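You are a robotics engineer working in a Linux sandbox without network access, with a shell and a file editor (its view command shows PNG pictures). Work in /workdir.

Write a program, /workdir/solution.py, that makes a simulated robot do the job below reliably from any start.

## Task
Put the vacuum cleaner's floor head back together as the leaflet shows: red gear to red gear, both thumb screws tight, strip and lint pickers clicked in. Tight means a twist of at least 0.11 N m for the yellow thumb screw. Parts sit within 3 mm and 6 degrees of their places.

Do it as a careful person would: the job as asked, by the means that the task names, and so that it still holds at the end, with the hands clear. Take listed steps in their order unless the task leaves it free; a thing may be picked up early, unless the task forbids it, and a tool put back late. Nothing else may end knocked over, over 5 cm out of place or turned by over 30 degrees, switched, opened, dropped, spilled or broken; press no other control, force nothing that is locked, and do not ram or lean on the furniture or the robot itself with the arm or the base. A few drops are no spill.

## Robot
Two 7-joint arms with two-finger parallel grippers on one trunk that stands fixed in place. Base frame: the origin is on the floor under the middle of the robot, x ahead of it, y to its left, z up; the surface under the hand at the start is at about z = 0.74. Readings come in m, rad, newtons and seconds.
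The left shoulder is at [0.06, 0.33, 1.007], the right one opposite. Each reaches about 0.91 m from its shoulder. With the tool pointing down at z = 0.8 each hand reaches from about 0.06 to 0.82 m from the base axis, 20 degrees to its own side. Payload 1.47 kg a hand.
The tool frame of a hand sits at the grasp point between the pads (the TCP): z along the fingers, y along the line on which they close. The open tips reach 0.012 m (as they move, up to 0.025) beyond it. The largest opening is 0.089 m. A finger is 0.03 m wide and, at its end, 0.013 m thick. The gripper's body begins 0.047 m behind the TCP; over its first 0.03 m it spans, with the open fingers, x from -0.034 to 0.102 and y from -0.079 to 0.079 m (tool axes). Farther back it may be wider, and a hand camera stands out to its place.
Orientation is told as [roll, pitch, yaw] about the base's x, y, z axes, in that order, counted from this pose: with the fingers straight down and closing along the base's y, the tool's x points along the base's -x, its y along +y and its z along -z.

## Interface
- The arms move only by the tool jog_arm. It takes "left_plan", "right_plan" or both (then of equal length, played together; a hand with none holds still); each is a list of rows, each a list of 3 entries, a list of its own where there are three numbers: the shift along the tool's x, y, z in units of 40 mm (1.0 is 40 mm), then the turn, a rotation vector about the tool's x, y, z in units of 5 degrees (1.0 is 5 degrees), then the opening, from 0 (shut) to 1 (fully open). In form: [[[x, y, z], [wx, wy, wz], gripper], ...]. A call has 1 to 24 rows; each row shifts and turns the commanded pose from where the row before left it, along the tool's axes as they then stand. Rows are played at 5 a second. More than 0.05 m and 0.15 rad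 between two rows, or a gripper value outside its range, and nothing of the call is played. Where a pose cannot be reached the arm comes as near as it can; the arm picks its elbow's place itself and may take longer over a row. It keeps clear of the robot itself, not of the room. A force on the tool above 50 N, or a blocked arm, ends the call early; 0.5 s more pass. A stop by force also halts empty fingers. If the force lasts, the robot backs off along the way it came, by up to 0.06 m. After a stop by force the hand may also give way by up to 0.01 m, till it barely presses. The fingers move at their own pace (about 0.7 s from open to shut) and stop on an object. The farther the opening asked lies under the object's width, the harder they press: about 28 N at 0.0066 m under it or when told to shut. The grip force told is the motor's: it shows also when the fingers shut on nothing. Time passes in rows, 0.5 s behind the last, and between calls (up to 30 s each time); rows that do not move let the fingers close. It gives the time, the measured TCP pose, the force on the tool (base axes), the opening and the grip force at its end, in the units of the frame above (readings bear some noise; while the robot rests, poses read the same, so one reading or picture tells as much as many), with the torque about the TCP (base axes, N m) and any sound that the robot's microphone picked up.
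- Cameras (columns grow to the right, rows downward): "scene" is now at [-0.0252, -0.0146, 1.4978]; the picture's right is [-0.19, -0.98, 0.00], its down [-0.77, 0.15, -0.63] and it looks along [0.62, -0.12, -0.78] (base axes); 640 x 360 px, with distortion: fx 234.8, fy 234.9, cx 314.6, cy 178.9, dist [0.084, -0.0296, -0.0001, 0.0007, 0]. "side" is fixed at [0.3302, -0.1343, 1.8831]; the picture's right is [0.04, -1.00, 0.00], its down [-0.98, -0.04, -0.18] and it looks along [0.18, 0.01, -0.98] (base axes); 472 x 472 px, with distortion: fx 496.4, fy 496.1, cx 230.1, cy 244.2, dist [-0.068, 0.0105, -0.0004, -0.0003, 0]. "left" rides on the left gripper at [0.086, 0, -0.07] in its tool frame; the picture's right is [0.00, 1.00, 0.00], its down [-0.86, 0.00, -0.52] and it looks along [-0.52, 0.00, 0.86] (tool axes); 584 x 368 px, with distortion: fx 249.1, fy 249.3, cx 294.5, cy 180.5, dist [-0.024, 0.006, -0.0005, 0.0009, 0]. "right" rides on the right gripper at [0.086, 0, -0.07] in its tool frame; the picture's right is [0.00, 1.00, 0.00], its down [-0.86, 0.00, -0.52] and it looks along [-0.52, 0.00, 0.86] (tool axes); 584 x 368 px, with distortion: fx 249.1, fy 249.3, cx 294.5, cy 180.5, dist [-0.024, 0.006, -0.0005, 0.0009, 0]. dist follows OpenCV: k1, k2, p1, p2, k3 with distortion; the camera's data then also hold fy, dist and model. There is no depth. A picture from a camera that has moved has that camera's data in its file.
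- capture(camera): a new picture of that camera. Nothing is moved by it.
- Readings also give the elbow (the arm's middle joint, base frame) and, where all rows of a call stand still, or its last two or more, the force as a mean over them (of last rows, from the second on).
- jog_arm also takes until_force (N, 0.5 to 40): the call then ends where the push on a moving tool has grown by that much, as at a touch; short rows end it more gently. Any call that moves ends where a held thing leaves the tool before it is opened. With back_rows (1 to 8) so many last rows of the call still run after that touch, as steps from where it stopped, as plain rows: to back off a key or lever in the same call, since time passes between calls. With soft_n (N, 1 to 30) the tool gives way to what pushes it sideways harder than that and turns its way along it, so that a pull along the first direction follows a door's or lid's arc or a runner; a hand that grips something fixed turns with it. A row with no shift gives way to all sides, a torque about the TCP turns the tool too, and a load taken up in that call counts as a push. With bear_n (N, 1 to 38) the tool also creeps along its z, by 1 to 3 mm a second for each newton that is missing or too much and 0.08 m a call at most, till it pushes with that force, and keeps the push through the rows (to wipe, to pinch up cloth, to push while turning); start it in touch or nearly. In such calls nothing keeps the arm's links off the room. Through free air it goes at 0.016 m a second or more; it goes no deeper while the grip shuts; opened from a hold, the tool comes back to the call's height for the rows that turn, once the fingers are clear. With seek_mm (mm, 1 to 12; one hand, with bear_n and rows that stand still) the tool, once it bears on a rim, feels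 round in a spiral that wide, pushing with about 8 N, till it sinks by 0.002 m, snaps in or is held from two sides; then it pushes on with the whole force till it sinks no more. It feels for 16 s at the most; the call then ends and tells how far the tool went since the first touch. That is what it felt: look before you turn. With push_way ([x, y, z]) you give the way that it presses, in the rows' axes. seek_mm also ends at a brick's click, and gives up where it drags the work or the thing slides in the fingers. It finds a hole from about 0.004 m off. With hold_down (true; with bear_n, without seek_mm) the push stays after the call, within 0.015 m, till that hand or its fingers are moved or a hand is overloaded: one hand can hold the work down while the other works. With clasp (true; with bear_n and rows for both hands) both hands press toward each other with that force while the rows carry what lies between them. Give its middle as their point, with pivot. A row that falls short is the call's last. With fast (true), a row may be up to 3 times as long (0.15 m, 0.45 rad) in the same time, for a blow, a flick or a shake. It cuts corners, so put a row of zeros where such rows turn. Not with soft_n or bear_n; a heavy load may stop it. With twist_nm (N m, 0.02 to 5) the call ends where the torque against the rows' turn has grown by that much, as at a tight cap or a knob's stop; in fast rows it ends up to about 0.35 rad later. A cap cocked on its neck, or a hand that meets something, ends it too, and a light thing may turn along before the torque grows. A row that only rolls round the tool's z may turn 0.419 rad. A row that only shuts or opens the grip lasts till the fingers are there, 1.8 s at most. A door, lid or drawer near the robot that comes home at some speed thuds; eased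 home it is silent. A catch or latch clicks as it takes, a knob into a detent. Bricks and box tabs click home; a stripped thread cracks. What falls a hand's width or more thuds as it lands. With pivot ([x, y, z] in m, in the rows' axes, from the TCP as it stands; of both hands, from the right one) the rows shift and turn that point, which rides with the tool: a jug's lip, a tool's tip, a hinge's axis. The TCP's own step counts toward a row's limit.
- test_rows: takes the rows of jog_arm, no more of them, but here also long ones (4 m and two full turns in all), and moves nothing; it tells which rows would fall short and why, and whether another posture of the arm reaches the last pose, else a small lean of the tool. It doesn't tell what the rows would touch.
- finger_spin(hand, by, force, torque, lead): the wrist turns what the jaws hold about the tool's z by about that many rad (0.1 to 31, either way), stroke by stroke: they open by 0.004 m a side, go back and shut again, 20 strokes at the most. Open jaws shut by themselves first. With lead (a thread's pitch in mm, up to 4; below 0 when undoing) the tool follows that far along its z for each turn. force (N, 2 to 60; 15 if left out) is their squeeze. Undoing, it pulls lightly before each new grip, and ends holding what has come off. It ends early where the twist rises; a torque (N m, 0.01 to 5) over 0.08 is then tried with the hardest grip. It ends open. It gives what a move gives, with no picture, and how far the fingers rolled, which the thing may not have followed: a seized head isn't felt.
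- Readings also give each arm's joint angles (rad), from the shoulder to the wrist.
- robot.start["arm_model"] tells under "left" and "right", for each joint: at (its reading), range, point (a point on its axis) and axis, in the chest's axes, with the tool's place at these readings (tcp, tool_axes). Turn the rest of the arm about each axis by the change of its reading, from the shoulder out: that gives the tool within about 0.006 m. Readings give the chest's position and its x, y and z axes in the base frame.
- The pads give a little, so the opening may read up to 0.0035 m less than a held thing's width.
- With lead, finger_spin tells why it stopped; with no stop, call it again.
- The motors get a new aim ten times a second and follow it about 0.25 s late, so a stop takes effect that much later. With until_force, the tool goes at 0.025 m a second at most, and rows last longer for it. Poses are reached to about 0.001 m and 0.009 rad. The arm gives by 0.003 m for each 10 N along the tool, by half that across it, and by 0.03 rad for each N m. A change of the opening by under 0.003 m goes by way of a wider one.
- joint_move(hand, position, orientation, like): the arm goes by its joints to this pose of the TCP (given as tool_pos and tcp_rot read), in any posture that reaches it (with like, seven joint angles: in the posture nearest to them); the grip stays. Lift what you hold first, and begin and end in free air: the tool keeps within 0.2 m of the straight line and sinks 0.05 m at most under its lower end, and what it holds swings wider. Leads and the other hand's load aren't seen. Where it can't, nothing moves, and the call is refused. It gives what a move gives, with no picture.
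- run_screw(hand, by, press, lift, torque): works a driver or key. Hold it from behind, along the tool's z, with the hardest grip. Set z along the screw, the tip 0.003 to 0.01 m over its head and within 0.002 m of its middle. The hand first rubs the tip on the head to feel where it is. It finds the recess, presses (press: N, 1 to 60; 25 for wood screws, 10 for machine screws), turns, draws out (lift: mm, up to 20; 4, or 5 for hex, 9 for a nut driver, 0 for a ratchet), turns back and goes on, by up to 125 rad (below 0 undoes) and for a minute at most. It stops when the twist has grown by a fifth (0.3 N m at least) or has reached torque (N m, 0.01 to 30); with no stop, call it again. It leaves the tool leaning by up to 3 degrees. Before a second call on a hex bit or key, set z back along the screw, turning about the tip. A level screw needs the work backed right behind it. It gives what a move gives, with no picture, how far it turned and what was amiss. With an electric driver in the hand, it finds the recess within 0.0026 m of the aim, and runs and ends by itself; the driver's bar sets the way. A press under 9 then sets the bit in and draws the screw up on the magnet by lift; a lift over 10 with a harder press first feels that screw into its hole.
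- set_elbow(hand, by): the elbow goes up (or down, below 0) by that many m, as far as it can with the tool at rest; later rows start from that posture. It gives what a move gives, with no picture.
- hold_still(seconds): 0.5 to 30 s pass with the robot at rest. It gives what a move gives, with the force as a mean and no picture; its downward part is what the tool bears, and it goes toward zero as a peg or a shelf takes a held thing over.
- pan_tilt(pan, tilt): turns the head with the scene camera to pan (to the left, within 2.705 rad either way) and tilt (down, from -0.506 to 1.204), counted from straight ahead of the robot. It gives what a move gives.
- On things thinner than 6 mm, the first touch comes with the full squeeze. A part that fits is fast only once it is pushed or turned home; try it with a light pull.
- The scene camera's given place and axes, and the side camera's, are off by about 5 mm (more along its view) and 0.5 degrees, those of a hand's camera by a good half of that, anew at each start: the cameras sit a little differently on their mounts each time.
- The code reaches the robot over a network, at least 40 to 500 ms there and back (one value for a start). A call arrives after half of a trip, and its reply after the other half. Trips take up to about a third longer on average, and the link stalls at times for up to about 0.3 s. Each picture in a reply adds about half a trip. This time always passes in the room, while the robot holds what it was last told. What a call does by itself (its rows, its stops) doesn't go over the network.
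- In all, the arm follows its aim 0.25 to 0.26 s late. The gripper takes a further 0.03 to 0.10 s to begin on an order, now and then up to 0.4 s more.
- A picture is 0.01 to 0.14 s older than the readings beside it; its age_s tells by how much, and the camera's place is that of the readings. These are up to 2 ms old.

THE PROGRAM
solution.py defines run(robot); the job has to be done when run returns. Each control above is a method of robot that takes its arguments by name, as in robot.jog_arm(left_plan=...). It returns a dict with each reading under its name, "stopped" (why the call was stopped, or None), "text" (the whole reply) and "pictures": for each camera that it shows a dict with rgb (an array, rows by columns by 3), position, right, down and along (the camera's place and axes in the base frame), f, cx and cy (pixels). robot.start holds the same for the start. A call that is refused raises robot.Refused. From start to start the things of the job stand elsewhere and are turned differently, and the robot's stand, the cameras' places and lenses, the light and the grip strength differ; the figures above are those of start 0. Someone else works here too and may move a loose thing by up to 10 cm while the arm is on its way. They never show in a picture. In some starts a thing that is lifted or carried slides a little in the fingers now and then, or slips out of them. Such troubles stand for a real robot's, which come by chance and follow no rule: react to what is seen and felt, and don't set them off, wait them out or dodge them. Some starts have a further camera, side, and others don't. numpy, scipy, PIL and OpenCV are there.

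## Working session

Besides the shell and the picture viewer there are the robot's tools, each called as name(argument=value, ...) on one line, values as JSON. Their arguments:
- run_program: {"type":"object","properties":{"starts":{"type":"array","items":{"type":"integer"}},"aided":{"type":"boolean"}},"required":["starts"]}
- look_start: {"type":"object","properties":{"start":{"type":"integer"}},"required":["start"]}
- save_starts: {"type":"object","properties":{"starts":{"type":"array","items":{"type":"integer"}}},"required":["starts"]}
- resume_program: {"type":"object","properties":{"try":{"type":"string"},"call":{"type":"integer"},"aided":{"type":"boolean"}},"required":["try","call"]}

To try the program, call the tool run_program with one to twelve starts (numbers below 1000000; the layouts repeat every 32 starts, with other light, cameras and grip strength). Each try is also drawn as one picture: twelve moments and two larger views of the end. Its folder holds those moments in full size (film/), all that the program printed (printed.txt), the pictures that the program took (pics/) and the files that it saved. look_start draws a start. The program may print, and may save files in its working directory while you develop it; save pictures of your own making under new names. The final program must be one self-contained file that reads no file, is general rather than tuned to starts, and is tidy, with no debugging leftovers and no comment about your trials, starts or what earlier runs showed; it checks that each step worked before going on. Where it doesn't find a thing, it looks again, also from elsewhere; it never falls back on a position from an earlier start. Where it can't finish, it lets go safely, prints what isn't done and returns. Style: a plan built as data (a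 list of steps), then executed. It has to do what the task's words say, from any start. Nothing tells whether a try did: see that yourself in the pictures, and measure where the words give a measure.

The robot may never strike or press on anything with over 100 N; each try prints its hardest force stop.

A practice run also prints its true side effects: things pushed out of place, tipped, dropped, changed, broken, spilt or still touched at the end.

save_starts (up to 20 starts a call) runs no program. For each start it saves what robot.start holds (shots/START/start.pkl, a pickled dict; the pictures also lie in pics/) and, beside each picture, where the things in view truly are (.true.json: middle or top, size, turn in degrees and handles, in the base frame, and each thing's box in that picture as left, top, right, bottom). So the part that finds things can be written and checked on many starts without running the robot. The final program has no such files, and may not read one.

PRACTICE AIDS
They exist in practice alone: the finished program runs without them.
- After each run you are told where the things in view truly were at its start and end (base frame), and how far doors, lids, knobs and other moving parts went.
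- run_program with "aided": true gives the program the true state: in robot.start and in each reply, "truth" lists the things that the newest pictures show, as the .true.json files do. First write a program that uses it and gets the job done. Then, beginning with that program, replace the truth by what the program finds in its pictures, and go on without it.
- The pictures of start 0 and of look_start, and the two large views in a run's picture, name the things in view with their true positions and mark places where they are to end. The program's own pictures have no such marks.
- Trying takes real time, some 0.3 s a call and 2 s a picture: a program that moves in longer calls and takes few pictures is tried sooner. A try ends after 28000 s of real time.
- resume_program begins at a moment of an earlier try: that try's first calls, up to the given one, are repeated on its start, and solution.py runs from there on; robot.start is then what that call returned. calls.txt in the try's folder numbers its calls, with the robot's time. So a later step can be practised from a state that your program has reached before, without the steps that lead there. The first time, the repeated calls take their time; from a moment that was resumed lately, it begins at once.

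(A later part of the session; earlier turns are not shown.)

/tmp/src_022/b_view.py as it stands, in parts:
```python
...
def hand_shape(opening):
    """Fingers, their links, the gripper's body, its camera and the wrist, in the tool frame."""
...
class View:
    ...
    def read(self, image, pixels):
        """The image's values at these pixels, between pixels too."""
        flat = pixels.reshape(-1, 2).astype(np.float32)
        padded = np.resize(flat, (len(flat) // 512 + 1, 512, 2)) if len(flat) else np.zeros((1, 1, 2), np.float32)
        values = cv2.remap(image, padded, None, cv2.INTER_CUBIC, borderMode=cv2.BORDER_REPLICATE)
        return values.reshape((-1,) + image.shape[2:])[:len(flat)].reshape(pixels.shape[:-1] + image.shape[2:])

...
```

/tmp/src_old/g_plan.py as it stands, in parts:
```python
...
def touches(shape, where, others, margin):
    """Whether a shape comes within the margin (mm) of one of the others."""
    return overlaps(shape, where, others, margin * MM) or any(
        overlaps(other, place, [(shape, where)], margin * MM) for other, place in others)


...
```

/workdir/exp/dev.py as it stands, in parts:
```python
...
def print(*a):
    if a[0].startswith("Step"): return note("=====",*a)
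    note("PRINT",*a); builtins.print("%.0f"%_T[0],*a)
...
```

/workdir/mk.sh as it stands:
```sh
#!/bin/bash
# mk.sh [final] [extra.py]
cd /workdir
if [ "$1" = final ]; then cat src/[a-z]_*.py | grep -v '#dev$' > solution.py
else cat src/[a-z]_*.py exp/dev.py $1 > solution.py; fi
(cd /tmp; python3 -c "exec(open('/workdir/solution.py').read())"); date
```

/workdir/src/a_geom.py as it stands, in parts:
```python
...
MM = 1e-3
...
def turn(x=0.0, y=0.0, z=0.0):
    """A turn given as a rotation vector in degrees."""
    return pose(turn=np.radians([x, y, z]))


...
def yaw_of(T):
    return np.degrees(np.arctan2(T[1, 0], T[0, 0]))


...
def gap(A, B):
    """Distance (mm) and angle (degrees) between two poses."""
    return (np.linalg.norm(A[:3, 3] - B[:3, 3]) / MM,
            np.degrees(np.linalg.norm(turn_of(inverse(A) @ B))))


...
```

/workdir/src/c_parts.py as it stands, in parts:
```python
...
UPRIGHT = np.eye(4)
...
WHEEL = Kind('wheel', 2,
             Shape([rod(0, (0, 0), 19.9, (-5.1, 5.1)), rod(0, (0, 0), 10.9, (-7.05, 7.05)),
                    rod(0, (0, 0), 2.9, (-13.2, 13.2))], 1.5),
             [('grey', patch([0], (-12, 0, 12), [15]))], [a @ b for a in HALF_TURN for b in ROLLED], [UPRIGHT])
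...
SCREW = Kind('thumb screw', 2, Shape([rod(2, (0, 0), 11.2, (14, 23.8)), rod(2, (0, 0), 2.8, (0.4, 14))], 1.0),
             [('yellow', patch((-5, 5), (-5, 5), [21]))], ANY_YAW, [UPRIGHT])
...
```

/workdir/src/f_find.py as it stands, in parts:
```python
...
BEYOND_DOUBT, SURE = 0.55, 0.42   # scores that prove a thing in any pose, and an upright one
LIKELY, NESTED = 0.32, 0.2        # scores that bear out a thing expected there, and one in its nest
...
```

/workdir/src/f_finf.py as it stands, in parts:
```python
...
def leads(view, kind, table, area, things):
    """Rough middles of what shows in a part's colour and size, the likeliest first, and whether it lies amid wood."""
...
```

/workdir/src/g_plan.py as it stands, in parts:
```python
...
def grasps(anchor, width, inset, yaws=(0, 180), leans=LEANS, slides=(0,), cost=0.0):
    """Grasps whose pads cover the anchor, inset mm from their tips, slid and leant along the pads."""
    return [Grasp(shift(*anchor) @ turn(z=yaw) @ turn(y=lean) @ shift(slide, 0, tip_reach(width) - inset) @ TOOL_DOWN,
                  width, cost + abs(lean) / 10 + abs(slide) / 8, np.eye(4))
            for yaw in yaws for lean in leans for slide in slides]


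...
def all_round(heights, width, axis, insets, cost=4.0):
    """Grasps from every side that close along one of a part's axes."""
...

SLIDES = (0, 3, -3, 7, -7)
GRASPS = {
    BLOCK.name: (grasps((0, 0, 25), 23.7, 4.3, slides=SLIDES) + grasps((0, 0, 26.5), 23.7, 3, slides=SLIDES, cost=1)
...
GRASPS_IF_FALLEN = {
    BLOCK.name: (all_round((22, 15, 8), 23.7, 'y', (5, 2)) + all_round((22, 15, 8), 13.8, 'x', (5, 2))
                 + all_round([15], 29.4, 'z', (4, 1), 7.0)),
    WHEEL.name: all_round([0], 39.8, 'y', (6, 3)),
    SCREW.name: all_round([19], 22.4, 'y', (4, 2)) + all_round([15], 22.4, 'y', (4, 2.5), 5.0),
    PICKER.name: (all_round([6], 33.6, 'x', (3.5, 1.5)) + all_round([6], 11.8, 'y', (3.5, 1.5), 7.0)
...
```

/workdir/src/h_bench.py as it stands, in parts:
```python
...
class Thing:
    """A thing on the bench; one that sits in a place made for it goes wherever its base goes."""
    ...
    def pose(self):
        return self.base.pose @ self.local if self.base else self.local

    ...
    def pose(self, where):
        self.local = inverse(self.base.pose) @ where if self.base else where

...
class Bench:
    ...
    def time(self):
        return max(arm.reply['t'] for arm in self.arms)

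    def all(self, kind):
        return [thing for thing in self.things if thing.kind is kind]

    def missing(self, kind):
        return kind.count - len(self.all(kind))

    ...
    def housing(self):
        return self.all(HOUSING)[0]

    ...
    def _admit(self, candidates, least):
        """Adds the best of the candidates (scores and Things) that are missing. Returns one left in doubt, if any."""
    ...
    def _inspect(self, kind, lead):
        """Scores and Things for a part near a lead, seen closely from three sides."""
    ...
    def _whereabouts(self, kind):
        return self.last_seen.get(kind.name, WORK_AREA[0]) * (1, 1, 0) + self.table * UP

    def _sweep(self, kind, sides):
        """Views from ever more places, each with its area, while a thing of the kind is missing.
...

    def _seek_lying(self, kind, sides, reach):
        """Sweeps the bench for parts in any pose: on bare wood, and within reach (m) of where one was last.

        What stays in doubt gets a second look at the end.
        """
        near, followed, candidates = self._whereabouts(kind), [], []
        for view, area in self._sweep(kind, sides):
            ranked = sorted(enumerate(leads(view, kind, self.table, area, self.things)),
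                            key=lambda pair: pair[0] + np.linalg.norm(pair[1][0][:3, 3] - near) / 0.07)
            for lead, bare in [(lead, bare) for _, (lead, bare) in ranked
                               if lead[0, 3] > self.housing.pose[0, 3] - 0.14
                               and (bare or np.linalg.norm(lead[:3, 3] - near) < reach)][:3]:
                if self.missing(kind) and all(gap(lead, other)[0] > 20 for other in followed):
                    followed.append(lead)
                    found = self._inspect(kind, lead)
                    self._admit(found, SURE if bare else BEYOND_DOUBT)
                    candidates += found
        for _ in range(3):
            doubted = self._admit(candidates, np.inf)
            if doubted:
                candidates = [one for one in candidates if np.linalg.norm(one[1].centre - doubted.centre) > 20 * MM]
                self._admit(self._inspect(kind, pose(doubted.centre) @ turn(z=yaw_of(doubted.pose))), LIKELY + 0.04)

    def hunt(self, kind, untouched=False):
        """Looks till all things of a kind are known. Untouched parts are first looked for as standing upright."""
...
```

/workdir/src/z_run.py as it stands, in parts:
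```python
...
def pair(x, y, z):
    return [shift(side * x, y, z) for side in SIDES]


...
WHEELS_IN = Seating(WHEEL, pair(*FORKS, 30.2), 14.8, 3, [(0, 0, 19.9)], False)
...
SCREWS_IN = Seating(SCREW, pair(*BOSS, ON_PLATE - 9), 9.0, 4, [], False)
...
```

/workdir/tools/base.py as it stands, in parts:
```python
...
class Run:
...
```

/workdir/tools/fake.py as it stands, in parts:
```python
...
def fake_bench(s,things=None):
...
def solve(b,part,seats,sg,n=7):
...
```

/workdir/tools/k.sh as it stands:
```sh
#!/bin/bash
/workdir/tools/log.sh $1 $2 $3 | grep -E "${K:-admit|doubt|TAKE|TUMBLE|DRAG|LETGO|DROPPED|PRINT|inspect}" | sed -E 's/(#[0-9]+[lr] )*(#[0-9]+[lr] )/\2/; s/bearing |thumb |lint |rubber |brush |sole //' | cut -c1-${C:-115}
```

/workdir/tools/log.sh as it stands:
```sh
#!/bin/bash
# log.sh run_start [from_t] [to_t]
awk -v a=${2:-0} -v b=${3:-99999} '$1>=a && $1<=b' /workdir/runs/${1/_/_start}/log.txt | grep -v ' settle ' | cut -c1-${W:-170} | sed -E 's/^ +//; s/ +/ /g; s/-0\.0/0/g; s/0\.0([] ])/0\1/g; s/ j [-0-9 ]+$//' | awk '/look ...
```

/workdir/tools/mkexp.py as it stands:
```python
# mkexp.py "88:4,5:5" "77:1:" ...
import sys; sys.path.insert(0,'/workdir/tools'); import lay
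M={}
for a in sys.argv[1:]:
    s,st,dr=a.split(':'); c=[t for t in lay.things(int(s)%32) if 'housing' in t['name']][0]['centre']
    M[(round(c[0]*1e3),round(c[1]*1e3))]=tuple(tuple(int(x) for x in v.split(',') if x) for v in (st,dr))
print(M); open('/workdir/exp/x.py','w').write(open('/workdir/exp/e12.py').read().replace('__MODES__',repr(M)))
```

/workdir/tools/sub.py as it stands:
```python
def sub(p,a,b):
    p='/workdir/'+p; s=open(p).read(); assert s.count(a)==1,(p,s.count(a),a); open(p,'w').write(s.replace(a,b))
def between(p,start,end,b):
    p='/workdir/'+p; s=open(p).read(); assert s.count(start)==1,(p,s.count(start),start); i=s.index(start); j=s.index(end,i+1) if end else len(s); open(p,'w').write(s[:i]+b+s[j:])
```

```bash
cd /workdir; export OMP_NUM_THREADS=1
python3 - <<'E'
exec(open('tools/sub.py').read())
between('src/h_bench.py',"    def _seek_lying(","    def hunt(",'''    def _look_again(self, kind, candidates, least):
        """Inspects the best of the doubtful candidates anew, and follows it if it is still rolling."""
        doubted = self._admit(candidates, np.inf)
        for _ in range(4):
            if doubted:
                last = doubted.centre
                candidates[:] = [one for one in candidates if np.linalg.norm(one[1].centre - last) > 20 * MM]
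                found = self._inspect(kind, pose(last) @ turn(z=yaw_of(doubted.pose)))
                doubted = self._admit(found, least)
                if doubted and np.linalg.norm(doubted.centre - last) < 3 * MM:
                    return candidates.extend(found if least > LIKELY + 0.04 else [])

    def _seek_lying(self, kind, sides, reach):
        """Sweeps the bench for parts in any pose: on bare wood, and within reach (m) of where one was last."""
        near, followed, candidates = self._whereabouts(kind), [], []
        for count, (view, area) in enumerate(self._sweep(kind, sides)):
            ranked = sorted(enumerate(leads(view, kind, self.table, area, self.things)),
                            key=lambda pair: pair[0] + np.linalg.norm(pair[1][0][:3, 3] - near) / 0.07)
            for lead, bare in [(lead, bare) for _, (lead, bare) in ranked
                               if lead[0, 3] > self.housing.pose[0, 3] - 0.14
                               and (bare or np.linalg.norm(lead[:3, 3] - near) < reach)][:3]:
                if self.missing(kind) and all(gap(lead, other)[0] > 20 for other in followed):
                    followed.append(lead)
                    found = self._inspect(kind, lead)
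                    self._admit(found, SURE if bare else BEYOND_DOUBT)
                    candidates += found
            if count == 0:
                self._look_again(kind, candidates, SURE - 0.02)
        for _ in range(3):
            self._look_again(kind, candidates, LIKELY + 0.04)

''')
E
python3 - <<'E'
exec(open('/workdir/tools/sub.py').read())
between('/workdir/src/h_bench.py',"    def _look_again(","    def _seek_lying(",'''    def _look_again(self, kind, candidates, least):
        """Inspects the best of the doubtful candidates anew, and follows it while it rolls. Returns the others."""
        doubted = self._admit(candidates, np.inf)
        for _ in range(4):
            if not doubted:
                break
            last = doubted.centre
            candidates = [one for one in candidates if np.linalg.norm(one[1].centre - last) > 20 * MM]
            doubted = self._admit(self._inspect(kind, pose(last) @ turn(z=yaw_of(doubted.pose))), least)
            if doubted and np.linalg.norm(doubted.centre - last) < 3 * MM:
                break
        return candidates

''')
sub('/workdir/src/h_bench.py',"            self._look_again(kind, candidates, LIKELY + 0.04)","            candidates = self._look_again(kind, candidates, LIKELY + 0.04)")
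sub('/workdir/src/g_plan.py',"""SLIDES = (0, 3, -3, 7, -7)
""",'''def clear_of(kind, some):
    """Those of the grasps whose shut fingers touch the part only where they hold it."""
    return [grasp for grasp in some
            if not touches(hand_shape(round(grasp.width + 3)), grasp.tool, [(kind.shape, UPRIGHT)], 0.8)]


SLIDES = (0, 3, -3, 7, -7)
''')
sub('/workdir/src/g_plan.py',"    WHEEL.name: all_round([0], 39.8, 'y', (6, 3)),",
"""    WHEEL.name: (all_round([0], 39.8, 'y', (6, 3))
                 + [grasp._replace(tool=turn(y=90) @ grasp.tool)   # by the axle
                    for grasp in grasps((0, 0, 11), 5.8, 2.6, [0], [0], (0, 5, -5, 10, -10), 9.0)]),""")
sub('/workdir/src/g_plan.py',"    SCREW.name: all_round([19], 22.4, 'y', (4, 2)) + all_round([15], 22.4, 'y', (4, 2.5), 5.0),",
"""    SCREW.name: (all_round([19], 22.4, 'y', (4, 2)) + all_round([15], 22.4, 'y', (4, 2.5), 5.0)
                 + clear_of(SCREW, all_round([4], 5.6, 'y', [3.5], 9.0))),""")
E
./mk.sh; cat > tools/t_in.py <<'E'
exec(open('/workdir/tools/fake.py').read())
print(len(GRASPS_IF_FALLEN[SCREW.name]))
for name,idx,kind,sg,W in (('027_start69',-1,WHEEL,WHEELS_IN,((515.7,-90.4,758.3),(-10.2,-66.0,-15.5))),('027_start95',-1,WHEEL,WHEELS_IN,((570.2,29.1,753.2),(-49.4,53.3,75.1))),
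  ('027_start92',30,SCREW,SCREWS_IN,((594.4,-121.7,751.2),(71.0,-68.2,71.0))),('027_start92',30,SCREW,SCREWS_IN,((600.5,-116.7,744.2),(43.3,-54.3,68.3)))):
    R=Run(name); v=R[idx]; t0=time.time()
    W=pose(np.array(W[0])*MM,np.radians(W[1])); part=Thing(kind,W)
    b=fake_bench(int(name[9:]),[t for t in v.things if np.linalg.norm(t.centre-part.centre)>.015]+[part])
    print(name,solve(b,part,sg.seats[1:],sg,4),'%.0fs'%(time.time()-t0),flush=True)
E
timeout 560 python3 tools/t_in.py
```

```text
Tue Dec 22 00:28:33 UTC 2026Traceback (most recent call last):
  File "<stdin>", line 2, in <module>
  File "<string>", line 4, in between
FileNotFoundError: [Errno 2] No such file or directory: '/workdir//workdir/src/h_bench.py'
```

```bash
cd /workdir; export OMP_NUM_THREADS=1
python3 - <<'E'
exec(open('tools/sub.py').read())
between('src/h_bench.py',"    def _look_again(","    def _seek_lying(",'''    def _look_again(self, kind, candidates, least):
        """Inspects the best of the doubtful candidates anew, and follows it while it rolls. Returns the others."""
        doubted = self._admit(candidates, np.inf)
        for _ in range(4):
            if not doubted:
                break
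            last = doubted.centre
            candidates = [one for one in candidates if np.linalg.norm(one[1].centre - last) > 20 * MM]
            doubted = self._admit(self._inspect(kind, pose(last) @ turn(z=yaw_of(doubted.pose))), least)
            if doubted and np.linalg.norm(doubted.centre - last) < 3 * MM:
                break
        return candidates

''')
sub('src/h_bench.py',"            self._look_again(kind, candidates, LIKELY + 0.04)","            candidates = self._look_again(kind, candidates, LIKELY + 0.04)")
sub('src/g_plan.py',"""SLIDES = (0, 3, -3, 7, -7)
""",'''def clear_of(kind, some):
    """Those of the grasps whose shut fingers touch the part only where they hold it."""
    return [grasp for grasp in some
            if not touches(hand_shape(round(grasp.width + 3)), grasp.tool, [(kind.shape, UPRIGHT)], 0.8)]


SLIDES = (0, 3, -3, 7, -7)
''')
sub('src/g_plan.py',"    WHEEL.name: all_round([0], 39.8, 'y', (6, 3)),",
"""    WHEEL.name: (all_round([0], 39.8, 'y', (6, 3))
                 + [grasp._replace(tool=turn(y=90) @ grasp.tool)   # by the axle
                    for grasp in grasps((0, 0, 11), 5.8, 2.6, [0], [0], (0, 5, -5, 10, -10), 9.0)]),""")
sub('src/g_plan.py',"    SCREW.name: all_round([19], 22.4, 'y', (4, 2)) + all_round([15], 22.4, 'y', (4, 2.5), 5.0),",
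"""    SCREW.name: (all_round([19], 22.4, 'y', (4, 2)) + all_round([15], 22.4, 'y', (4, 2.5), 5.0)
                 + clear_of(SCREW, all_round([4], 5.6, 'y', [3.5], 9.0))),""")
E
./mk.sh; timeout 500 python3 -u tools/t_in.py
```

```text
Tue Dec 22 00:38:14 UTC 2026
765
027_start69 ['tumbler20(39>64)', 'tumbler14(9>0)', 'drag', 'drag'] 185s
027_start95 ['stopr14', 'gol1'] 31s
027_start92 ['drag', 'tumbler18(19>58)', 'gor9'] 130s
027_start92 ['drag', 'stopr14', 'gor0'] 108s
```

```bash
cd /workdir; for d in runs/02[2456]_* runs/027_start93; do awk -v n=${d#runs/} '/DROPPED/{x=x" DROP:"$3$4"@"int($1)} /PRINT/&&!/held thing left|slipped|together|all done|practice|Not done|cap/{s=$0; sub(/.*PRINT +(the )?/,"",s); if(!(s in seen)){seen[s]=1; x=x" ["substr(s,1,38)"]"}} {t=$1} END{if(x) print n,int(t),x}' $d/log.txt; done | sed -E 's/_start/_/; s/\[[0-9.-]+@/@/g' | cut -c1-220; tools/log.sh 026_62 470 540 | cut -c1-140
```

```text
022_27 861  [no finger gets at the brush roller] [brush roller is not where it was]
022_39 1515  [lint picker does not go in]
022_45 1434  [bearing block is not where it was] DROP:lintpicker@1312
024_33 1230  [sole plate is not where it was]
024_48 1535  [a thumb screw is not in its hole] [fingers did not get the lint picker] [lint picker does not go in]
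024_52 1226  [fingers did not get the lint picker]
025_32 1469  [thumb screw is not where it was]
025_34 1250  DROP:rubberstrip@1066
025_37 2869  DROP:wheel@406 DROP:soleplate@1935 DROP:thumbscrew@2072
025_41 1214  [lint picker is not where it was]
025_44 1196  [fingers did not get the sole plate]
025_62 3216  [thumb screw is not where it was] [thumb screw cannot be brought to its p]
025_71 3204  [brush roller needs another grasp] DROP:brushroller@347 [thumb screw is not where it was] [thumb screw cannot be brought to its p] DROP:thumbscrew@2969 DROP:thumbscrew@3067
026_62 1321  [fingers did not get the sole plate]
026_77 2608  [bearing block is not where it was] [fingers did not get the bearing block] [no finger gets at the bearing block]
026_83 1160  DROP:soleplate@418
027_93 519  DROP:bearingblock@167 DROP:bearingblock@261
475.5 press [1.0 -0.1 -0.7][-0.2 -0.3 0.1] F [-0.8 -0.2 9.1] w 0.1 
477.2 FELT wheel [-0.7] ''
#41r 478.4 housing [-0.4 -0.2 0][0 0 0] 0.79
478.4 ===== Step 5: sole plate onto the housing
478.4 TAKE sole plate right cost 0.6 lean 0 w 12 [522.8 -539.0 740][0 0 78.4]
#42r 485.2 confirm sole plate [0.3 0.3 0][0 0 -0.1] 0.75 (wide 0.75)
495.5 bad grip [-0.4 0 0.1][-0.3 -0.1 0] F [-0.1 -0.3 -0.3] w 0 
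498.5 PRINT the fingers did not get the sole plate
#43r 506.3 housing [-0.3 0.2 0][0 0 0.1] 0.78
#44r #45r #46r #47r 532.8 inspect sole plate [459.2 -512.1 752.0][0 0 80]
532.8 admit sole plate [457.5 -511.3 740][0 0 77.6] 0.83
532.8 TAKE sole plate right cost 0.8 lean 0 w 12 [457.5 -511.3 740][0 0 77.6]
```

```bash
cd /workdir; export OMP_NUM_THREADS=1; python3 tools/mkexp.py 69:3:3 95:3:3 77:1:1 88:4,6,7:6,7 89:1,2,3:2,3 90:4,7:4,7 92:1,2,3:3 93:4,6,7:6,7; ./mk.sh exp/x.py
```

```text
{(533, -177): ((3,), (3,)), (492, -115): ((3,), (3,)), (540, -195): ((1,), (1,)), (489, -52): ((4, 6, 7), (6, 7)), (562, -68): ((1, 2, 3), (2, 3)), (555, -100): ((4, 7), (4, 7)), (543, -168): ((1, 2, 3), (3,)), (569, -153): ((4, 6, 7), (6, 7))}
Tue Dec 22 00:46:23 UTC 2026
```

run_program(starts=[69,95,77,89,92,88,90,93], aided=true)

```text
start 69: the program ran to its end; ended at 1511 s after 739 calls; force stops 0; side effects: none; picture: runs/028_start69/film.png
truly, at the start (base frame, m): vacuum head housing middle [0.533, -0.177, 0.757], turned -82.0 degrees; brush roller middle [0.761, -0.131, 0.77], turned -96.0 degrees; sole plate middle [0.615, -0.497, 0.749], turned -150.0 degrees; white bearing block middle [0.771, 0.163, 0.755], turned -25.0 degrees; grey wheel middle [0.64, 0.157, 0.768], turned -95.0 degrees; white bearing block middle [0.463, 0.199, 0.755], turned 164.0 degrees; grey wheel middle [0.633, 0.088, 0.768], turned -95.0 degrees; rubber strip middle [0.71, -0.125, 0.754], turned -96.0 degrees; yellow thumb screw middle [0.541, 0.261, 0.752], turned 58.0 degrees; red lint picker middle [0.706, 0.178, 0.747], turned 78.0 degrees; yellow thumb screw middle [0.586, 0.254, 0.752], turned 27.0 degrees; red lint picker middle [0.475, 0.135, 0.747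], turned 50.0 degrees; wheel holder middle [0.613, 0.125, 0.755], turned -95.0 degrees
truly, at the end (base frame, m): vacuum head housing middle [0.532, -0.15, 0.757], turned -80.0 degrees; brush roller middle [0.761, -0.131, 0.77], turned -96.0 degrees; sole plate middle [0.615, -0.497, 0.749], turned -150.0 degrees; white bearing block middle [0.771, 0.163, 0.755], turned -25.0 degrees; grey wheel middle [0.51, -0.062, 0.757], turned 142.0 degrees; white bearing block middle [0.463, 0.199, 0.755], turned 164.0 degrees; grey wheel middle [0.534, -0.092, 0.77], turned 100.0 degrees; rubber strip middle [0.71, -0.125, 0.754], turned -96.0 degrees; yellow thumb screw middle [0.541, 0.261, 0.752], turned 58.0 degrees; red lint picker middle [0.706, 0.178, 0.747], turned 78.0 degrees; yellow thumb screw middle [0.586, 0.254, 0.752], turned 27.0 degrees; red lint picker middle [0.475, 0.135, 0.747], turned 50.0 degrees
160   the left hand was held up on its way: let go in practice
248   the left hand was held up on its way: let go in practice
1503   dev time cap
1503 Not done: wheels into their forks

start 95: the program ran to its end; ended at 676 s after 386 calls; force stops 0; side effects: none; picture: runs/028_start95/film.png
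truly, at the start (base frame, m): vacuum head housing middle [0.492, -0.115, 0.757], turned -96.0 degrees; brush roller middle [0.723, -0.096, 0.77], turned -86.0 degrees; sole plate middle [0.566, -0.428, 0.749], turned -10.0 degrees; white bearing block middle [0.407, 0.103, 0.755], turned 135.0 degrees; grey wheel middle [0.652, 0.21, 0.768], turned -92.0 degrees; white bearing block middle [0.532, 0.166, 0.755], turned 96.0 degrees; grey wheel middle [0.65, 0.14, 0.768], turned -92.0 degrees; rubber strip middle [0.672, -0.1, 0.754], turned -86.0 degrees; yellow thumb screw middle [0.484, 0.341, 0.752], turned -8.0 degrees; red lint picker middle [0.439, 0.237, 0.747], turned -45.0 degrees; yellow thumb screw middle [0.534, 0.106, 0.752], turned 121.0 degrees; red lint picker middle [0.499, 0.291, 0.747], turned -125.0 degrees; wheel holder middle [0.628, 0.176, 0.755], turned -92.0 degrees; roller stand middle [0.702, -0.098, 0.756], turned -86.0 degrees
truly, at the end (base frame, m): vacuum head housing middle [0.492, -0.114, 0.757], turned -96.0 degrees; brush roller middle [0.723, -0.096, 0.77], turned -86.0 degrees; sole plate middle [0.566, -0.428, 0.749], turned -10.0 degrees; white bearing block middle [0.407, 0.103, 0.755], turned 135.0 degrees; grey wheel middle [0.499, -0.17, 0.77], turned 84.0 degrees; white bearing block middle [0.532, 0.166, 0.755], turned 96.0 degrees; grey wheel middle [0.51, -0.06, 0.77], turned -95.0 degrees; rubber strip middle [0.672, -0.1, 0.754], turned -86.0 degrees; yellow thumb screw middle [0.484, 0.341, 0.752], turned -8.0 degrees; red lint picker middle [0.439, 0.237, 0.747], turned -45.0 degrees; yellow thumb screw middle [0.534, 0.106, 0.752], turned 121.0 degrees; red lint picker middle [0.499, 0.291, 0.747], turned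 -125.0 degrees
135   the left hand was held up on its way: let go in practice
230   the left hand was held up on its way: let go in practice
670 all done

start 77: the program ran to its end; ended at 811 s after 404 calls; force stops 0; side effects: none; picture: runs/028_start77/film.png
truly, at the start (base frame, m): vacuum head housing middle [0.54, -0.195, 0.757], turned -98.0 degrees; brush roller middle [0.755, -0.179, 0.77], turned -92.0 degrees; sole plate middle [0.576, -0.524, 0.749], turned -16.0 degrees; white bearing block middle [0.679, 0.205, 0.755], turned 50.0 degrees; grey wheel middle [0.653, 0.096, 0.768], turned -111.0 degrees; white bearing block middle [0.829, -0.043, 0.755], turned 175.0 degrees; grey wheel middle [0.627, 0.031, 0.768], turned -111.0 degrees; rubber strip middle [0.703, -0.177, 0.754], turned -92.0 degrees; yellow thumb screw middle [0.457, 0.15, 0.752], turned 93.0 degrees; red lint picker middle [0.776, 0.076, 0.747], turned -9.0 degrees; yellow thumb screw middle [0.519, 0.193, 0.752], turned -13.0 degrees; red lint picker middle [0.499, 0.029, 0.747], turned -24.0 degrees; wheel holder middle [0.618, 0.072, 0.755], turned -111.0 degrees; roller stand middle [0.733, -0.178, 0.756], turned -92.0 degrees
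truly, at the end (base frame, m): vacuum head housing middle [0.54, -0.196, 0.757], turned -98.0 degrees; brush roller middle [0.755, -0.179, 0.77], turned -92.0 degrees; sole plate middle [0.576, -0.524, 0.749], turned -16.0 degrees; white bearing block middle [0.46, -0.303, 0.759], turned -98.0 degrees; grey wheel middle [0.653, 0.096, 0.768], turned -111.0 degrees; white bearing block middle [0.491, -0.071, 0.759], turned -97.0 degrees; grey wheel middle [0.627, 0.031, 0.768], turned -111.0 degrees; rubber strip middle [0.703, -0.177, 0.754], turned -92.0 degrees; yellow thumb screw middle [0.457, 0.15, 0.752], turned 93.0 degrees; red lint picker middle [0.776, 0.076, 0.747], turned -9.0 degrees; yellow thumb screw middle [0.519, 0.193, 0.752], turned -13.0 degrees; red lint picker middle [0.499, 0.029, 0.747], turned -24.0 degrees
177   the left hand was held up on its way: let go in practice
428   the right hand was held up on its way: let go in practice
806 all done

start 89: the program ran to its end; ended at 1504 s after 868 calls; force stops 0; side effects: none; picture: runs/028_start89/film.png
truly, at the start (base frame, m): vacuum head housing middle [0.562, -0.068, 0.757], turned -91.0 degrees; brush roller middle [0.762, -0.041, 0.77], turned -93.0 degrees; sole plate middle [0.626, -0.425, 0.749], turned -46.0 degrees; white bearing block middle [0.48, 0.189, 0.755], turned -103.0 degrees; grey wheel middle [0.681, 0.259, 0.768], turned -101.0 degrees; white bearing block middle [0.507, 0.328, 0.755], turned 176.0 degrees; grey wheel middle [0.667, 0.19, 0.768], turned -101.0 degrees; rubber strip middle [0.71, -0.039, 0.754], turned -93.0 degrees; yellow thumb screw middle [0.414, 0.196, 0.752], turned 44.0 degrees; red lint picker middle [0.559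, 0.119, 0.747], turned -5.0 degrees; yellow thumb screw middle [0.764, 0.207, 0.752], turned 129.0 degrees; red lint picker middle [0.482, 0.113, 0.747], turned -159.0 degrees; wheel holder middle [0.651, 0.229, 0.755], turned -101.0 degrees; roller stand middle [0.74, -0.04, 0.756], turned -93.0 degrees
truly, at the end (base frame, m): vacuum head housing middle [0.564, -0.067, 0.757], turned -90.0 degrees; brush roller middle [0.5, -0.065, 0.768], turned -90.0 degrees; sole plate middle [0.626, -0.425, 0.749], turned -46.0 degrees; white bearing block middle [0.499, 0.051, 0.759], turned -90.0 degrees; grey wheel middle [0.829, -0.373, 0.76], turned -142.0 degrees; white bearing block middle [0.5, -0.184, 0.759], turned 90.0 degrees; grey wheel middle [0.673, -0.032, 0.753], turned -78.0 degrees; rubber strip middle [0.709, -0.039, 0.754], turned -93.0 degrees; yellow thumb screw middle [0.414, 0.196, 0.752], turned 44.0 degrees; red lint picker middle [0.559, 0.119, 0.747], turned -5.0 degrees; yellow thumb screw middle [0.764, 0.207, 0.752], turned 129.0 degrees; red lint picker middle [0.482, 0.113, 0.747], turned -159.0 degrees
239   the left hand was held up on its way: stopped in row 19 (left hand): the held thing left the tool; the commanded pose is now the measured one
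396   the right hand was held up on its way: let go in practice
693   the left hand was held up on its way: let go in practice
791   the left hand was held up on its way: let go in practice
871   the left hand was held up on its way: stopped in row 13 (left hand): the held thing left the tool; the commanded pose is now the measured one
1089   the wheel is not where it was
1501   dev time cap
1501 Not done: wheels into their forks

start 92: the program ran to its end; ended at 957 s after 566 calls; force stops 0; side effects: none; picture: runs/028_start92/film.png
truly, at the start (base frame, m): vacuum head housing middle [0.543, -0.168, 0.757], turned -88.0 degrees; brush roller middle [0.764, -0.189, 0.77], turned -86.0 degrees; sole plate middle [0.546, -0.473, 0.749], turned 89.0 degrees; white bearing block middle [0.476, 0.276, 0.755], turned 132.0 degrees; grey wheel middle [0.703, 0.12, 0.768], turned -94.0 degrees; white bearing block middle [0.557, 0.108, 0.755], turned -124.0 degrees; grey wheel middle [0.699, 0.05, 0.768], turned -94.0 degrees; rubber strip middle [0.713, -0.193, 0.754], turned -86.0 degrees; yellow thumb screw middle [0.728, 0.218, 0.752], turned -94.0 degrees; red lint picker middle [0.493, 0.116, 0.747], turned -58.0 degrees; yellow thumb screw middle [0.771, 0.097, 0.752], turned -136.0 degrees; red lint picker middle [0.591, 0.249, 0.747], turned 57.0 degrees; roller stand middle [0.743, -0.19, 0.756], turned -86.0 degrees; wheel holder middle [0.678, 0.086, 0.755], turned -94.0 degrees
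truly, at the end (base frame, m): vacuum head housing middle [0.543, -0.168, 0.757], turned -88.0 degrees; brush roller middle [0.478, -0.169, 0.768], turned -88.0 degrees; sole plate middle [0.546, -0.473, 0.749], turned 89.0 degrees; white bearing block middle [0.473, -0.053, 0.759], turned -88.0 degrees; grey wheel middle [0.558, -0.223, 0.77], turned -88.0 degrees; white bearing block middle [0.483, -0.287, 0.759], turned -88.0 degrees; grey wheel middle [0.553, -0.112, 0.77], turned -88.0 degrees; rubber strip middle [0.712, -0.193, 0.754], turned -86.0 degrees; yellow thumb screw middle [0.728, 0.218, 0.752], turned -94.0 degrees; red lint picker middle [0.493, 0.116, 0.747], turned -58.0 degrees; yellow thumb screw middle [0.771, 0.097, 0.752], turned -136.0 degrees; red lint picker middle [0.591, 0.249, 0.747], turned 57.0 degrees
326   the left hand was held up on its way: let go in practice
417   the left hand was held up on its way: let go in practice
522   the wheel is not where it was
716   the wheel needs another grasp
952 all done

start 88: the program ran to its end; ended at 808 s after 508 calls; force stops 0; side effects: none; picture: runs/028_start88/film.png
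truly, at the start (base frame, m): vacuum head housing middle [0.489, -0.052, 0.757], turned -93.0 degrees; brush roller middle [0.7, -0.056, 0.77], turned -88.0 degrees; sole plate middle [0.518, -0.383, 0.749], turned -25.0 degrees; white bearing block middle [0.386, 0.177, 0.755], turned -136.0 degrees; grey wheel middle [0.619, 0.308, 0.768], turned -88.0 degrees; white bearing block middle [0.432, 0.123, 0.755], turned -98.0 degrees; grey wheel middle [0.622, 0.239, 0.768], turned -88.0 degrees; rubber strip middle [0.649, -0.058, 0.754], turned -88.0 degrees; yellow thumb screw middle [0.497, 0.126, 0.752], turned -92.0 degrees; red lint picker middle [0.402, 0.298, 0.747], turned 154.0 degrees; yellow thumb screw middle [0.625, 0.129, 0.752], turned -163.0 degrees; red lint picker middle [0.701, 0.205, 0.747], turned 4.0 degrees; wheel holder middle [0.597, 0.273, 0.755], turned -88.0 degrees; roller stand middle [0.679, -0.057, 0.756], turned -88.0 degrees
truly, at the end (base frame, m): vacuum head housing middle [0.49, -0.052, 0.757], turned -93.0 degrees; brush roller middle [0.7, -0.056, 0.77], turned -88.0 degrees; sole plate middle [0.462, -0.051, 0.776], turned -93.0 degrees; white bearing block middle [0.386, 0.177, 0.755], turned -136.0 degrees; grey wheel middle [0.619, 0.308, 0.768], turned -88.0 degrees; white bearing block middle [0.432, 0.123, 0.755], turned -98.0 degrees; grey wheel middle [0.622, 0.239, 0.768], turned -88.0 degrees; rubber strip middle [0.464, -0.051, 0.786], turned -93.0 degrees; yellow thumb screw middle [0.497, 0.126, 0.752], turned -92.0 degrees; red lint picker middle [0.504, -0.031, 0.784], turned 87.0 degrees; yellow thumb screw middle [0.625, 0.129, 0.752], turned -163.0 degrees; red lint picker middle [0.502, -0.074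, 0.784], turned 87.0 degrees
238   the right hand was held up on its way: let go in practice
378   the left hand was held up on its way: let go in practice
452   the left hand was held up on its way: let go in practice
800 all done

start 90: the program ran to its end; ended at 1510 s after 820 calls; force stops 0; side effects: none; picture: runs/028_start90/film.png
truly, at the start (base frame, m): vacuum head housing middle [0.555, -0.1, 0.757], turned -90.0 degrees; brush roller middle [0.772, -0.095, 0.77], turned -89.0 degrees; sole plate middle [0.628, -0.45, 0.749], turned 55.0 degrees; white bearing block middle [0.497, 0.095, 0.755], turned 135.0 degrees; grey wheel middle [0.65, 0.186, 0.768], turned -95.0 degrees; white bearing block middle [0.495, 0.157, 0.755], turned 160.0 degrees; grey wheel middle [0.643, 0.116, 0.768], turned -95.0 degrees; rubber strip middle [0.721, -0.096, 0.754], turned -89.0 degrees; yellow thumb screw middle [0.751, 0.098, 0.752], turned -127.0 degrees; red lint picker middle [0.44, 0.075, 0.747], turned -98.0 degrees; yellow thumb screw middle [0.716, 0.301, 0.752], turned -42.0 degrees; red lint picker middle [0.766, 0.221, 0.747], turned -80.0 degrees; wheel holder middle [0.623, 0.153, 0.755], turned -95.0 degrees
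truly, at the end (base frame, m): vacuum head housing middle [0.516, -0.117, 0.757], turned -90.0 degrees; brush roller middle [0.772, -0.095, 0.77], turned -89.0 degrees; sole plate middle [0.677, -0.062, 0.766], turned 90.0 degrees; white bearing block middle [0.497, 0.095, 0.755], turned 135.0 degrees; grey wheel middle [0.65, 0.186, 0.768], turned -95.0 degrees; white bearing block middle [0.495, 0.157, 0.755], turned 160.0 degrees; grey wheel middle [0.643, 0.116, 0.768], turned -95.0 degrees; rubber strip middle [0.721, -0.096, 0.754], turned -89.0 degrees; yellow thumb screw middle [0.751, 0.098, 0.752], turned -127.0 degrees; red lint picker middle [0.457, -0.125, 0.75], turned -110.0 degrees; yellow thumb screw middle [0.716, 0.301, 0.752], turned -42.0 degrees; red lint picker middle [0.636, -0.04, 0.779], turned 90.0 degrees
150   the right hand was held up on its way: let go in practice
300   the right hand was held up on its way: let go in practice
381   the left hand was held up on its way: let go in practice
1234   the housing is not where it was
1507   dev time cap
1507 Not done: lint pickers clicked into their pockets

start 93: the program ran to its end; ended at 1505 s after 828 calls; force stops 0; side effects: none; picture: runs/028_start93/film.png
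truly, at the start (base frame, m): vacuum head housing middle [0.569, -0.153, 0.757], turned -89.0 degrees; brush roller middle [0.757, -0.15, 0.77], turned -90.0 degrees; sole plate middle [0.639, -0.488, 0.749], turned -105.0 degrees; white bearing block middle [0.637, 0.302, 0.755], turned -17.0 degrees; grey wheel middle [0.667, 0.162, 0.768], turned -90.0 degrees; white bearing block middle [0.586, 0.249, 0.755], turned 89.0 degrees; grey wheel middle [0.667, 0.092, 0.768], turned -90.0 degrees; rubber strip middle [0.705, -0.15, 0.754], turned -90.0 degrees; yellow thumb screw middle [0.747, 0.182, 0.752], turned 112.0 degrees; red lint picker middle [0.533, 0.048, 0.747], turned -138.0 degrees; yellow thumb screw middle [0.461, 0.039, 0.752], turned 89.0 degrees; red lint picker middle [0.502, 0.122, 0.747], turned 96.0 degrees; wheel holder middle [0.644, 0.126, 0.755], turned -90.0 degrees; roller stand middle [0.735, -0.15, 0.756], turned -90.0 degrees
truly, at the end (base frame, m): vacuum head housing middle [0.569, -0.152, 0.757], turned -89.0 degrees; brush roller middle [0.757, -0.15, 0.77], turned -90.0 degrees; sole plate middle [0.542, -0.152, 0.776], turned -89.0 degrees; white bearing block middle [0.637, 0.302, 0.755], turned -17.0 degrees; grey wheel middle [0.667, 0.162, 0.768], turned -90.0 degrees; white bearing block middle [0.586, 0.249, 0.755], turned 89.0 degrees; grey wheel middle [0.667, 0.092, 0.768], turned -90.0 degrees; rubber strip middle [0.544, -0.152, 0.786], turned -89.0 degrees; yellow thumb screw middle [0.747, 0.182, 0.752], turned 112.0 degrees; red lint picker middle [0.569, -0.097, 0.75], turned -176.0 degrees; yellow thumb screw middle [0.461, 0.039, 0.752], turned 89.0 degrees; red lint picker middle [0.583, -0.173, 0.784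], turned 92.0 degrees
234   the right hand was held up on its way: let go in practice
334   the lint picker is not where it was
423   the right hand was held up on its way: let go in practice
703   the right hand was held up on its way: let go in practice
1501   dev time cap
1501 Not done: lint pickers clicked into their pockets
```

```bash
cd /workdir; export K="admit|TAKE|TUMBLE|DRAG|LETGO|PRINT [^t]|PRINT the [^lr]|dragged|on top|FELT"; for s in "69 120" "89 690"; do set -- $s; echo == $1; tools/k.sh 028_$1 $2 | sed -E 's/ F \[/ F[/'; done
```

```text
== 69
157.7 LETGO wheel [541.4 -110 827.9][-23.9 20.6 95.7]
198.9 admit wheel [514.3 -93.8 764.8][0.1 0.1 -82.4] 0.81
198.9 TAKE wheel left cost 0.7 lean 0 w 14 [632.5 87.2 768.0][0 0 -94.8]
245.6 LETGO wheel [541.5 -112.1 826.7][-20.1 -23.1 -80.9]
284.0 admit wheel [545.9 -114.5 781.7][-102.1 35.3 107.7] 0.76
284.0 DRAG wheel right [21.3 5.7 0] lean 0
322.3 on top [0.4 -0.4 -1.4][-0.1 -0.2 0.3] F[0.3 1.3 0.6] w 0.1 STOP
326.9 dragged [23.9 4.8 -2.1][0 -0.1 -0.3] F[1.6 -0.1 3.4] w 0.1 
361.4 admit wheel [523.8 -93.0 764.4][0.2 0.2 -81.7] 0.79
361.4 TAKE wheel right cost 15.6 lean 48 w 40 [545.9 -114.5 781.7][-102.1 35.3 107.7]
430.5 TAKE wheel left cost 0.7 lean 0 w 14 [640.1 157.4 768.0][0 0 -95.5]
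505.5 FELT wheel [-0.8] ''
506.6 DRAG wheel left [-12.0 12.0 0] lean 0
515.9 on top [0.5 -1.5 -1.1][0.2 0.1 -0.1] F[-1.3 -1.0 0.6] w 0 STOP
519.7 dragged [-11.2 10.8 -0.4][0.1 0 0] F[0.2 0.5 3.6] w 0 
557.6 admit wheel [515.5 -84.9 764.4][-19.8 20.3 86.9] 0.73
557.6 DRAG wheel right [20.3 -5.4 0] lean 0
596.8 on top [-0.2 -0.6 -0.4][0.3 0 -0.1] F[-0.1 -0.1 1.3] w 0 STOP
601.2 dragged [20.4 -4.5 -0.4][0.5 -0.1 -0.1] F[0.5 -0.1 2.7] w 0 
635.6 admit wheel [525.2 -86.0 764.3][-17.6 -19.4 -83.0] 0.75
635.6 DRAG wheel right [-12.0 -12.0 0] lean 0
673.7 on top [0.3 0.1 -0.8][0 -0.3 -0.1] F[-0.1 -0.4 -0.1] w 0.3 STOP
677.5 dragged [-12.2 -12.6 -0.4][0 -0.5 0.1] F[-0.3 -0.9 3.6] w 0.3 
709.7 admit wheel [518.0 -95.0 764.5][0 0 -89.9] 0.82
709.7 DRAG wheel right [-8.5 14.7 0] lean 0
725.4 on top [1.0 0.5 -1.1][-0.2 0 -0.2] F[0.7 0.5 0.6] w 0.1 STOP
729.2 dragged [-6.5 14.8 0.2][-0.1 -0.2 -0.3] F[-0.1 0.3 3.3] w 0.1 
762.1 admit wheel [512.9 -93.9 757.7][-3.1 66.5 4.8] 0.86
762.1 DRAG wheel right [1.0 -0.3 0] lean 0
800.9 on top [0 -0.2 -0.5][0 -0.2 -0.1] F[0.5 0.3 -0.5] w 0 STOP
801.9 dragged [0.9 -0.3 -0.3][0 -0.2 -0.1] F[-0.2 -0.5 2.2] w 0 
834.4 admit wheel [512.7 -92.8 757.6][2.6 66.2 -4.0] 0.79
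834.4 DRAG wheel right [0.3 -1.0 0] lean 0
873.9 on top [0.4 0.4 -0.2][0 0.1 0.2] F[-0.1 -0.2 0.9] w 0 STOP
874.9 dragged [1.3 -0.6 -0.1][0 0.1 0.2] F[-0.7 -1.2 2.4] w 0 
907.0 admit wheel [512.8 -92.7 757.6][2.7 66.2 -4.1] 0.81
907.0 DRAG wheel right [0.7 0.7 0] lean 0
946.2 on top [1.0 -0.1 -0.3][-0.1 -0.1 0.1] F[0.5 0 -0.1] w 0.1 STOP
947.1 dragged [1.3 1.2 -0.4][-0.1 -0.1 0.1] F[0.1 0.2 2.3] w 0.1 
978.9 admit wheel [512.9 -91.5 757.5][2.5 66.3 -3.9] 0.85
978.9 DRAG wheel right [-0.7 -0.7 0] lean 0
1016.6 on top [0.6 0.8 -0.7][0 -0.2 0.1] F[0.2 -0.5 0.2] w 0.2 STOP
1017.6 dragged [0.2 0.1 -0.6][-0.1 -0.3 0.2] F[0.9 0.2 2.5] w 0.2 
1052.9 admit wheel [512.2 -91.8 757.5][2.6 66.3 -3.9] 0.80
1052.9 DRAG wheel right [1.0 -0.3 0] lean 0
1092.2 on top [0.4 0.2 -0.5][0.1 0.2 0] F[0 -0.2 1.7] w 0 STOP
1093.2 dragged [1.7 -0.1 -1.2][0.1 0.3 0] F[0.7 0.3 1.2] w 0 
1127.3 admit wheel [512.3 -91.8 757.6][2.6 66.1 -4.0] 0.83
1127.3 DRAG wheel right [0.3 -1.0 0] lean 0
1167.6 on top [1.9 1.5 18.6][0.5 -1.4 0.3] F[-0.4 -0.1 0.6] w 0.2 STOP
1168.6 dragged [1.7 1.1 18.6][0.5 -1.4 0.4] F[-0.6 1.1 2.9] w 0.2 
1268.9 admit wheel [534.7 -92.5 770.2][0.5 -0.4 99.8] 0.53
1268.9 DRAG wheel right [-21.3 5.7 0] lean 0
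1284.1 on top [-0.1 -0.5 -0.9][0 0.1 -0.2] F[0.8 0.3 0] w 0.1 STOP
1288.7 dragged [-20.8 5.0 -2.0][-0.2 0.1 -0.2] F[1.1 -1.8 2.6] w 0.1 
1421.8 admit wheel [534.0 -92.2 770.2][0.6 0.7 -79.7] 0.54
1421.8 DRAG wheel right [-21.3 5.7 0] lean 0
1436.2 on top [0.9 0.3 -0.6][0 0 -0.2] F[0.2 0.2 0.2] w 0.1 STOP
1440.8 dragged [-19.6 5.1 -2.0][-0.1 0 -0.2] F[-0.6 -1.6 3.0] w 0.1 
#103r 1503.2 PRINT dev time cap
1503.2 PRINT Not done: wheels into their forks
== 89
690.3 LETGO wheel [627.2 97.6 806.0][-20.3 23.0 82.1]
734.8 admit wheel [642.6 143.9 754.0][-41.9 -51.1 -70.5] 0.45
734.8 TAKE wheel left cost 0.7 lean 0 w 14 [680.2 258.7 768.0][0 0 -100.9]
789.1 LETGO wheel [581.2 -2.5 827.7][-21.8 22.3 87.3]
827.6 admit wheel [562.9 19.0 765.0][0.7 0.8 -89.2] 0.67
827.6 TAKE wheel left cost 4.6 lean 20 w 14 [562.9 19.0 765.0][0.7 0.8 -89.2]
1054.6 admit wheel [658.8 52.7 753.1][-54.8 47.8 86.0] 0.42
1054.6 TAKE wheel left cost 11.9 lean 11 w 40 [642.6 143.9 754.0][-41.9 -51.1 -70.5]
1089.4 PRINT the wheel is not where it was
#130r 1500.6 PRINT dev time cap
1500.6 PRINT Not done: wheels into their forks
```

```bash
cd /workdir; export K="admit|TAKE|TUMBLE|DRAG|LETGO|PRINT [^t]|PRINT the [^lr]|dragged|FELT|sought"; for s in "90 280" "93 400"; do set -- $s; echo == $1; tools/k.sh 028_$1 $2 | sed -E 's/ F \[/ F[/'; done
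```

```text
== 90
298.4 LETGO picker [536.6 -40.2 795.7][-0.2 0 88.0]
330.2 admit picker [496.0 -46.2 750.7][-79.5 -57.1 54.8] 0.80
330.2 TAKE picker left cost 3.7 lean 0 w 12 [764.9 219.9 740][0 0 97.4]
378.6 LETGO picker [630.7 19.2 791.1][0 0 93.8]
413.7 admit picker [644.3 39.1 739.6][0 0 -85.0] 0.85
413.7 TAKE picker left cost 0.4 lean 0 w 12 [644.3 39.1 739.6][0 0 -85.0]
486.2 FELT picker [0] 'heard: snap'
487.3 DRAG picker left [5.7 -21.3 0] lean 0
527.8 dragged [8.4 -19.5 -0.5][0.1 -0.1 -0.3] F[0.1 1.7 3.8] w 0.1 
553.3 admit picker [502.4 -66.2 750.3][-78.2 -55.9 54.5] 0.81
553.3 DRAG picker left [-5.7 -21.3 0] lean 0
597.0 dragged [-5.2 -21.9 -0.2][0 -0.3 -0.1] F[0.2 1.0 2.6] w 0 
633.7 admit picker [495.4 -87.7 750.8][-79.3 -56.7 54.9] 0.76
633.7 DRAG picker right [5.7 -21.3 0] lean 0
675.8 dragged [5.5 -18.9 -0.6][0 0 0.1] F[-0.9 1.9 3.2] w 0 
703.4 admit picker [499.7 -107.0 750.1][59.4 -81.8 -82.6] 0.83
703.4 DRAG picker right [-11.0 19.1 0] lean 0
744.2 dragged [-10.1 19.0 0.1][-0.1 -0.1 -0.1] F[1.5 0 3.3] w 0 
775.4 admit picker [489.8 -89.5 750.6][-77.7 -56.3 55.0] 0.82
775.4 DRAG picker right [5.7 21.3 0] lean 0
816.0 dragged [6.6 21.3 -0.3][-0.1 0.1 -0.1] F[0.6 -0.8 1.6] w 0.3 
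847.7 admit picker [496.2 -68.7 750.5][-78.3 -56.6 55.3] 0.82
847.7 DRAG picker right [5.7 -21.3 0] lean 0
889.7 dragged [5.7 -21.3 -0.3][0.2 -0.2 0] F[0.1 1.0 3.9] w 0.3 
918.2 admit picker [501.0 -89.4 750.3][-77.2 -55.6 56.3] 0.81
918.2 DRAG picker right [-11.0 19.1 0] lean 0
955.3 dragged [-10.4 18.1 -0.3][0 -0.2 0] F[0.7 -0.1 3.3] w 0.1 
988.5 admit picker [488.7 -70.5 750.2][-77.6 -56.2 55.4] 0.84
988.5 DRAG picker right [5.7 -21.3 0] lean 0
1030.1 dragged [6.2 -21.4 0.2][0.4 -0.1 0] F[-0.6 1.8 3.3] w 0 
1059.8 admit picker [495.6 -91.5 750.3][-77.4 -55.4 55.9] 0.82
1059.8 DRAG picker right [5.7 -21.3 0] lean 0
1101.6 dragged [5.7 -19.8 -0.3][0.2 -0.2 0] F[-0.4 1.0 4.2] w 0 
1132.0 admit picker [502.3 -110.5 749.9][-76.8 -55.3 56.0] 0.83
1132.0 DRAG picker right [-11.0 -19.1 0] lean 0
1172.9 dragged [-7.4 -18.6 22.2][0.2 -1.3 -0.2] F[-0.1 1.7 4.6] w 12.1 
1201.3 admit picker [464.8 -146.0 778.3][-0.1 -1.9 171.8] 0.71
1201.3 TAKE picker right cost 0.3 lean 1 w 12 [464.8 -146.0 778.3][-0.1 -1.9 171.8]
1233.8 PRINT the housing is not where it was
1259.7 housing sought [93.6 35.3 0][0 0 3.4] 0.18
1267.1 housing sought [149.8 40.5 0][0 0 -178.7] 0.49
1507.3 PRINT dev time cap
1507.3 PRINT Not done: pickers clicked into their pockets
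== 93
420.6 LETGO picker [581.7 -129.7 806.1][0.5 -0.1 -88.6]
666.0 admit picker [578.9 -104.1 762.0][-60.9 77.5 64.6] 0.73
666.0 TAKE picker right cost 1.4 lean 0 w 12 [560.2 158.0 739.6][0 0 -95.4]
701.3 LETGO picker [576.0 -54.5 800.8][-0.1 0 89.5]
736.2 admit picker [575.5 -30.1 777.0][2.8 -3.7 -91.0] 0.71
736.2 TAKE picker right cost 0.8 lean 4 w 12 [575.5 -30.1 777.0][2.8 -3.7 -91.0]
795.1 FELT picker [0] 'heard: snap'
796.2 DRAG picker right [17.0 0 0] lean 0
828.8 dragged [16.6 0.5 1.2][-0.1 0.1 0] F[-0.2 -1.5 2.6] w 0.1 
931.5 admit picker [584.8 -104.8 761.9][-73.9 -71.9 -70.4] 0.64
931.5 DRAG picker right [0.5 -0.9 0] lean 0
967.3 dragged [0.3 -0.4 -0.6][0 0 0.1] F[-0.1 0.3 1.9] w 0 
1069.0 admit picker [578.1 -97.9 781.7][-158.6 6.5 10.7] 0.41
1069.0 DRAG picker right [8.7 -2.3 0] lean 0
1100.1 dragged [-0.5 0.4 -5.7][-0.2 0.1 0] F[-0.5 -0.2 -0.6] w 0 
1203.3 admit picker [578.5 -104.4 781.1][-4.2 -144.8 -99.9] 0.41
1203.3 DRAG picker right [3.5 3.5 0] lean 0
1237.9 dragged [-0.2 -0.3 -6.0][0.1 0.1 -0.3] F[-0.8 0.3 -0.7] w 0 
1444.4 admit picker [584.5 -103.8 761.5][-66.9 69.7 65.9] 0.67
1444.4 DRAG picker right [-17.0 0 0] lean 15
1484.3 dragged [-16.8 -0.6 -1.3][-0.1 -0.2 -0.1] F[-0.1 0.7 3.3] w 0 
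#124r 1500.8 PRINT dev time cap
1500.8 PRINT Not done: pickers clicked into their pockets
```

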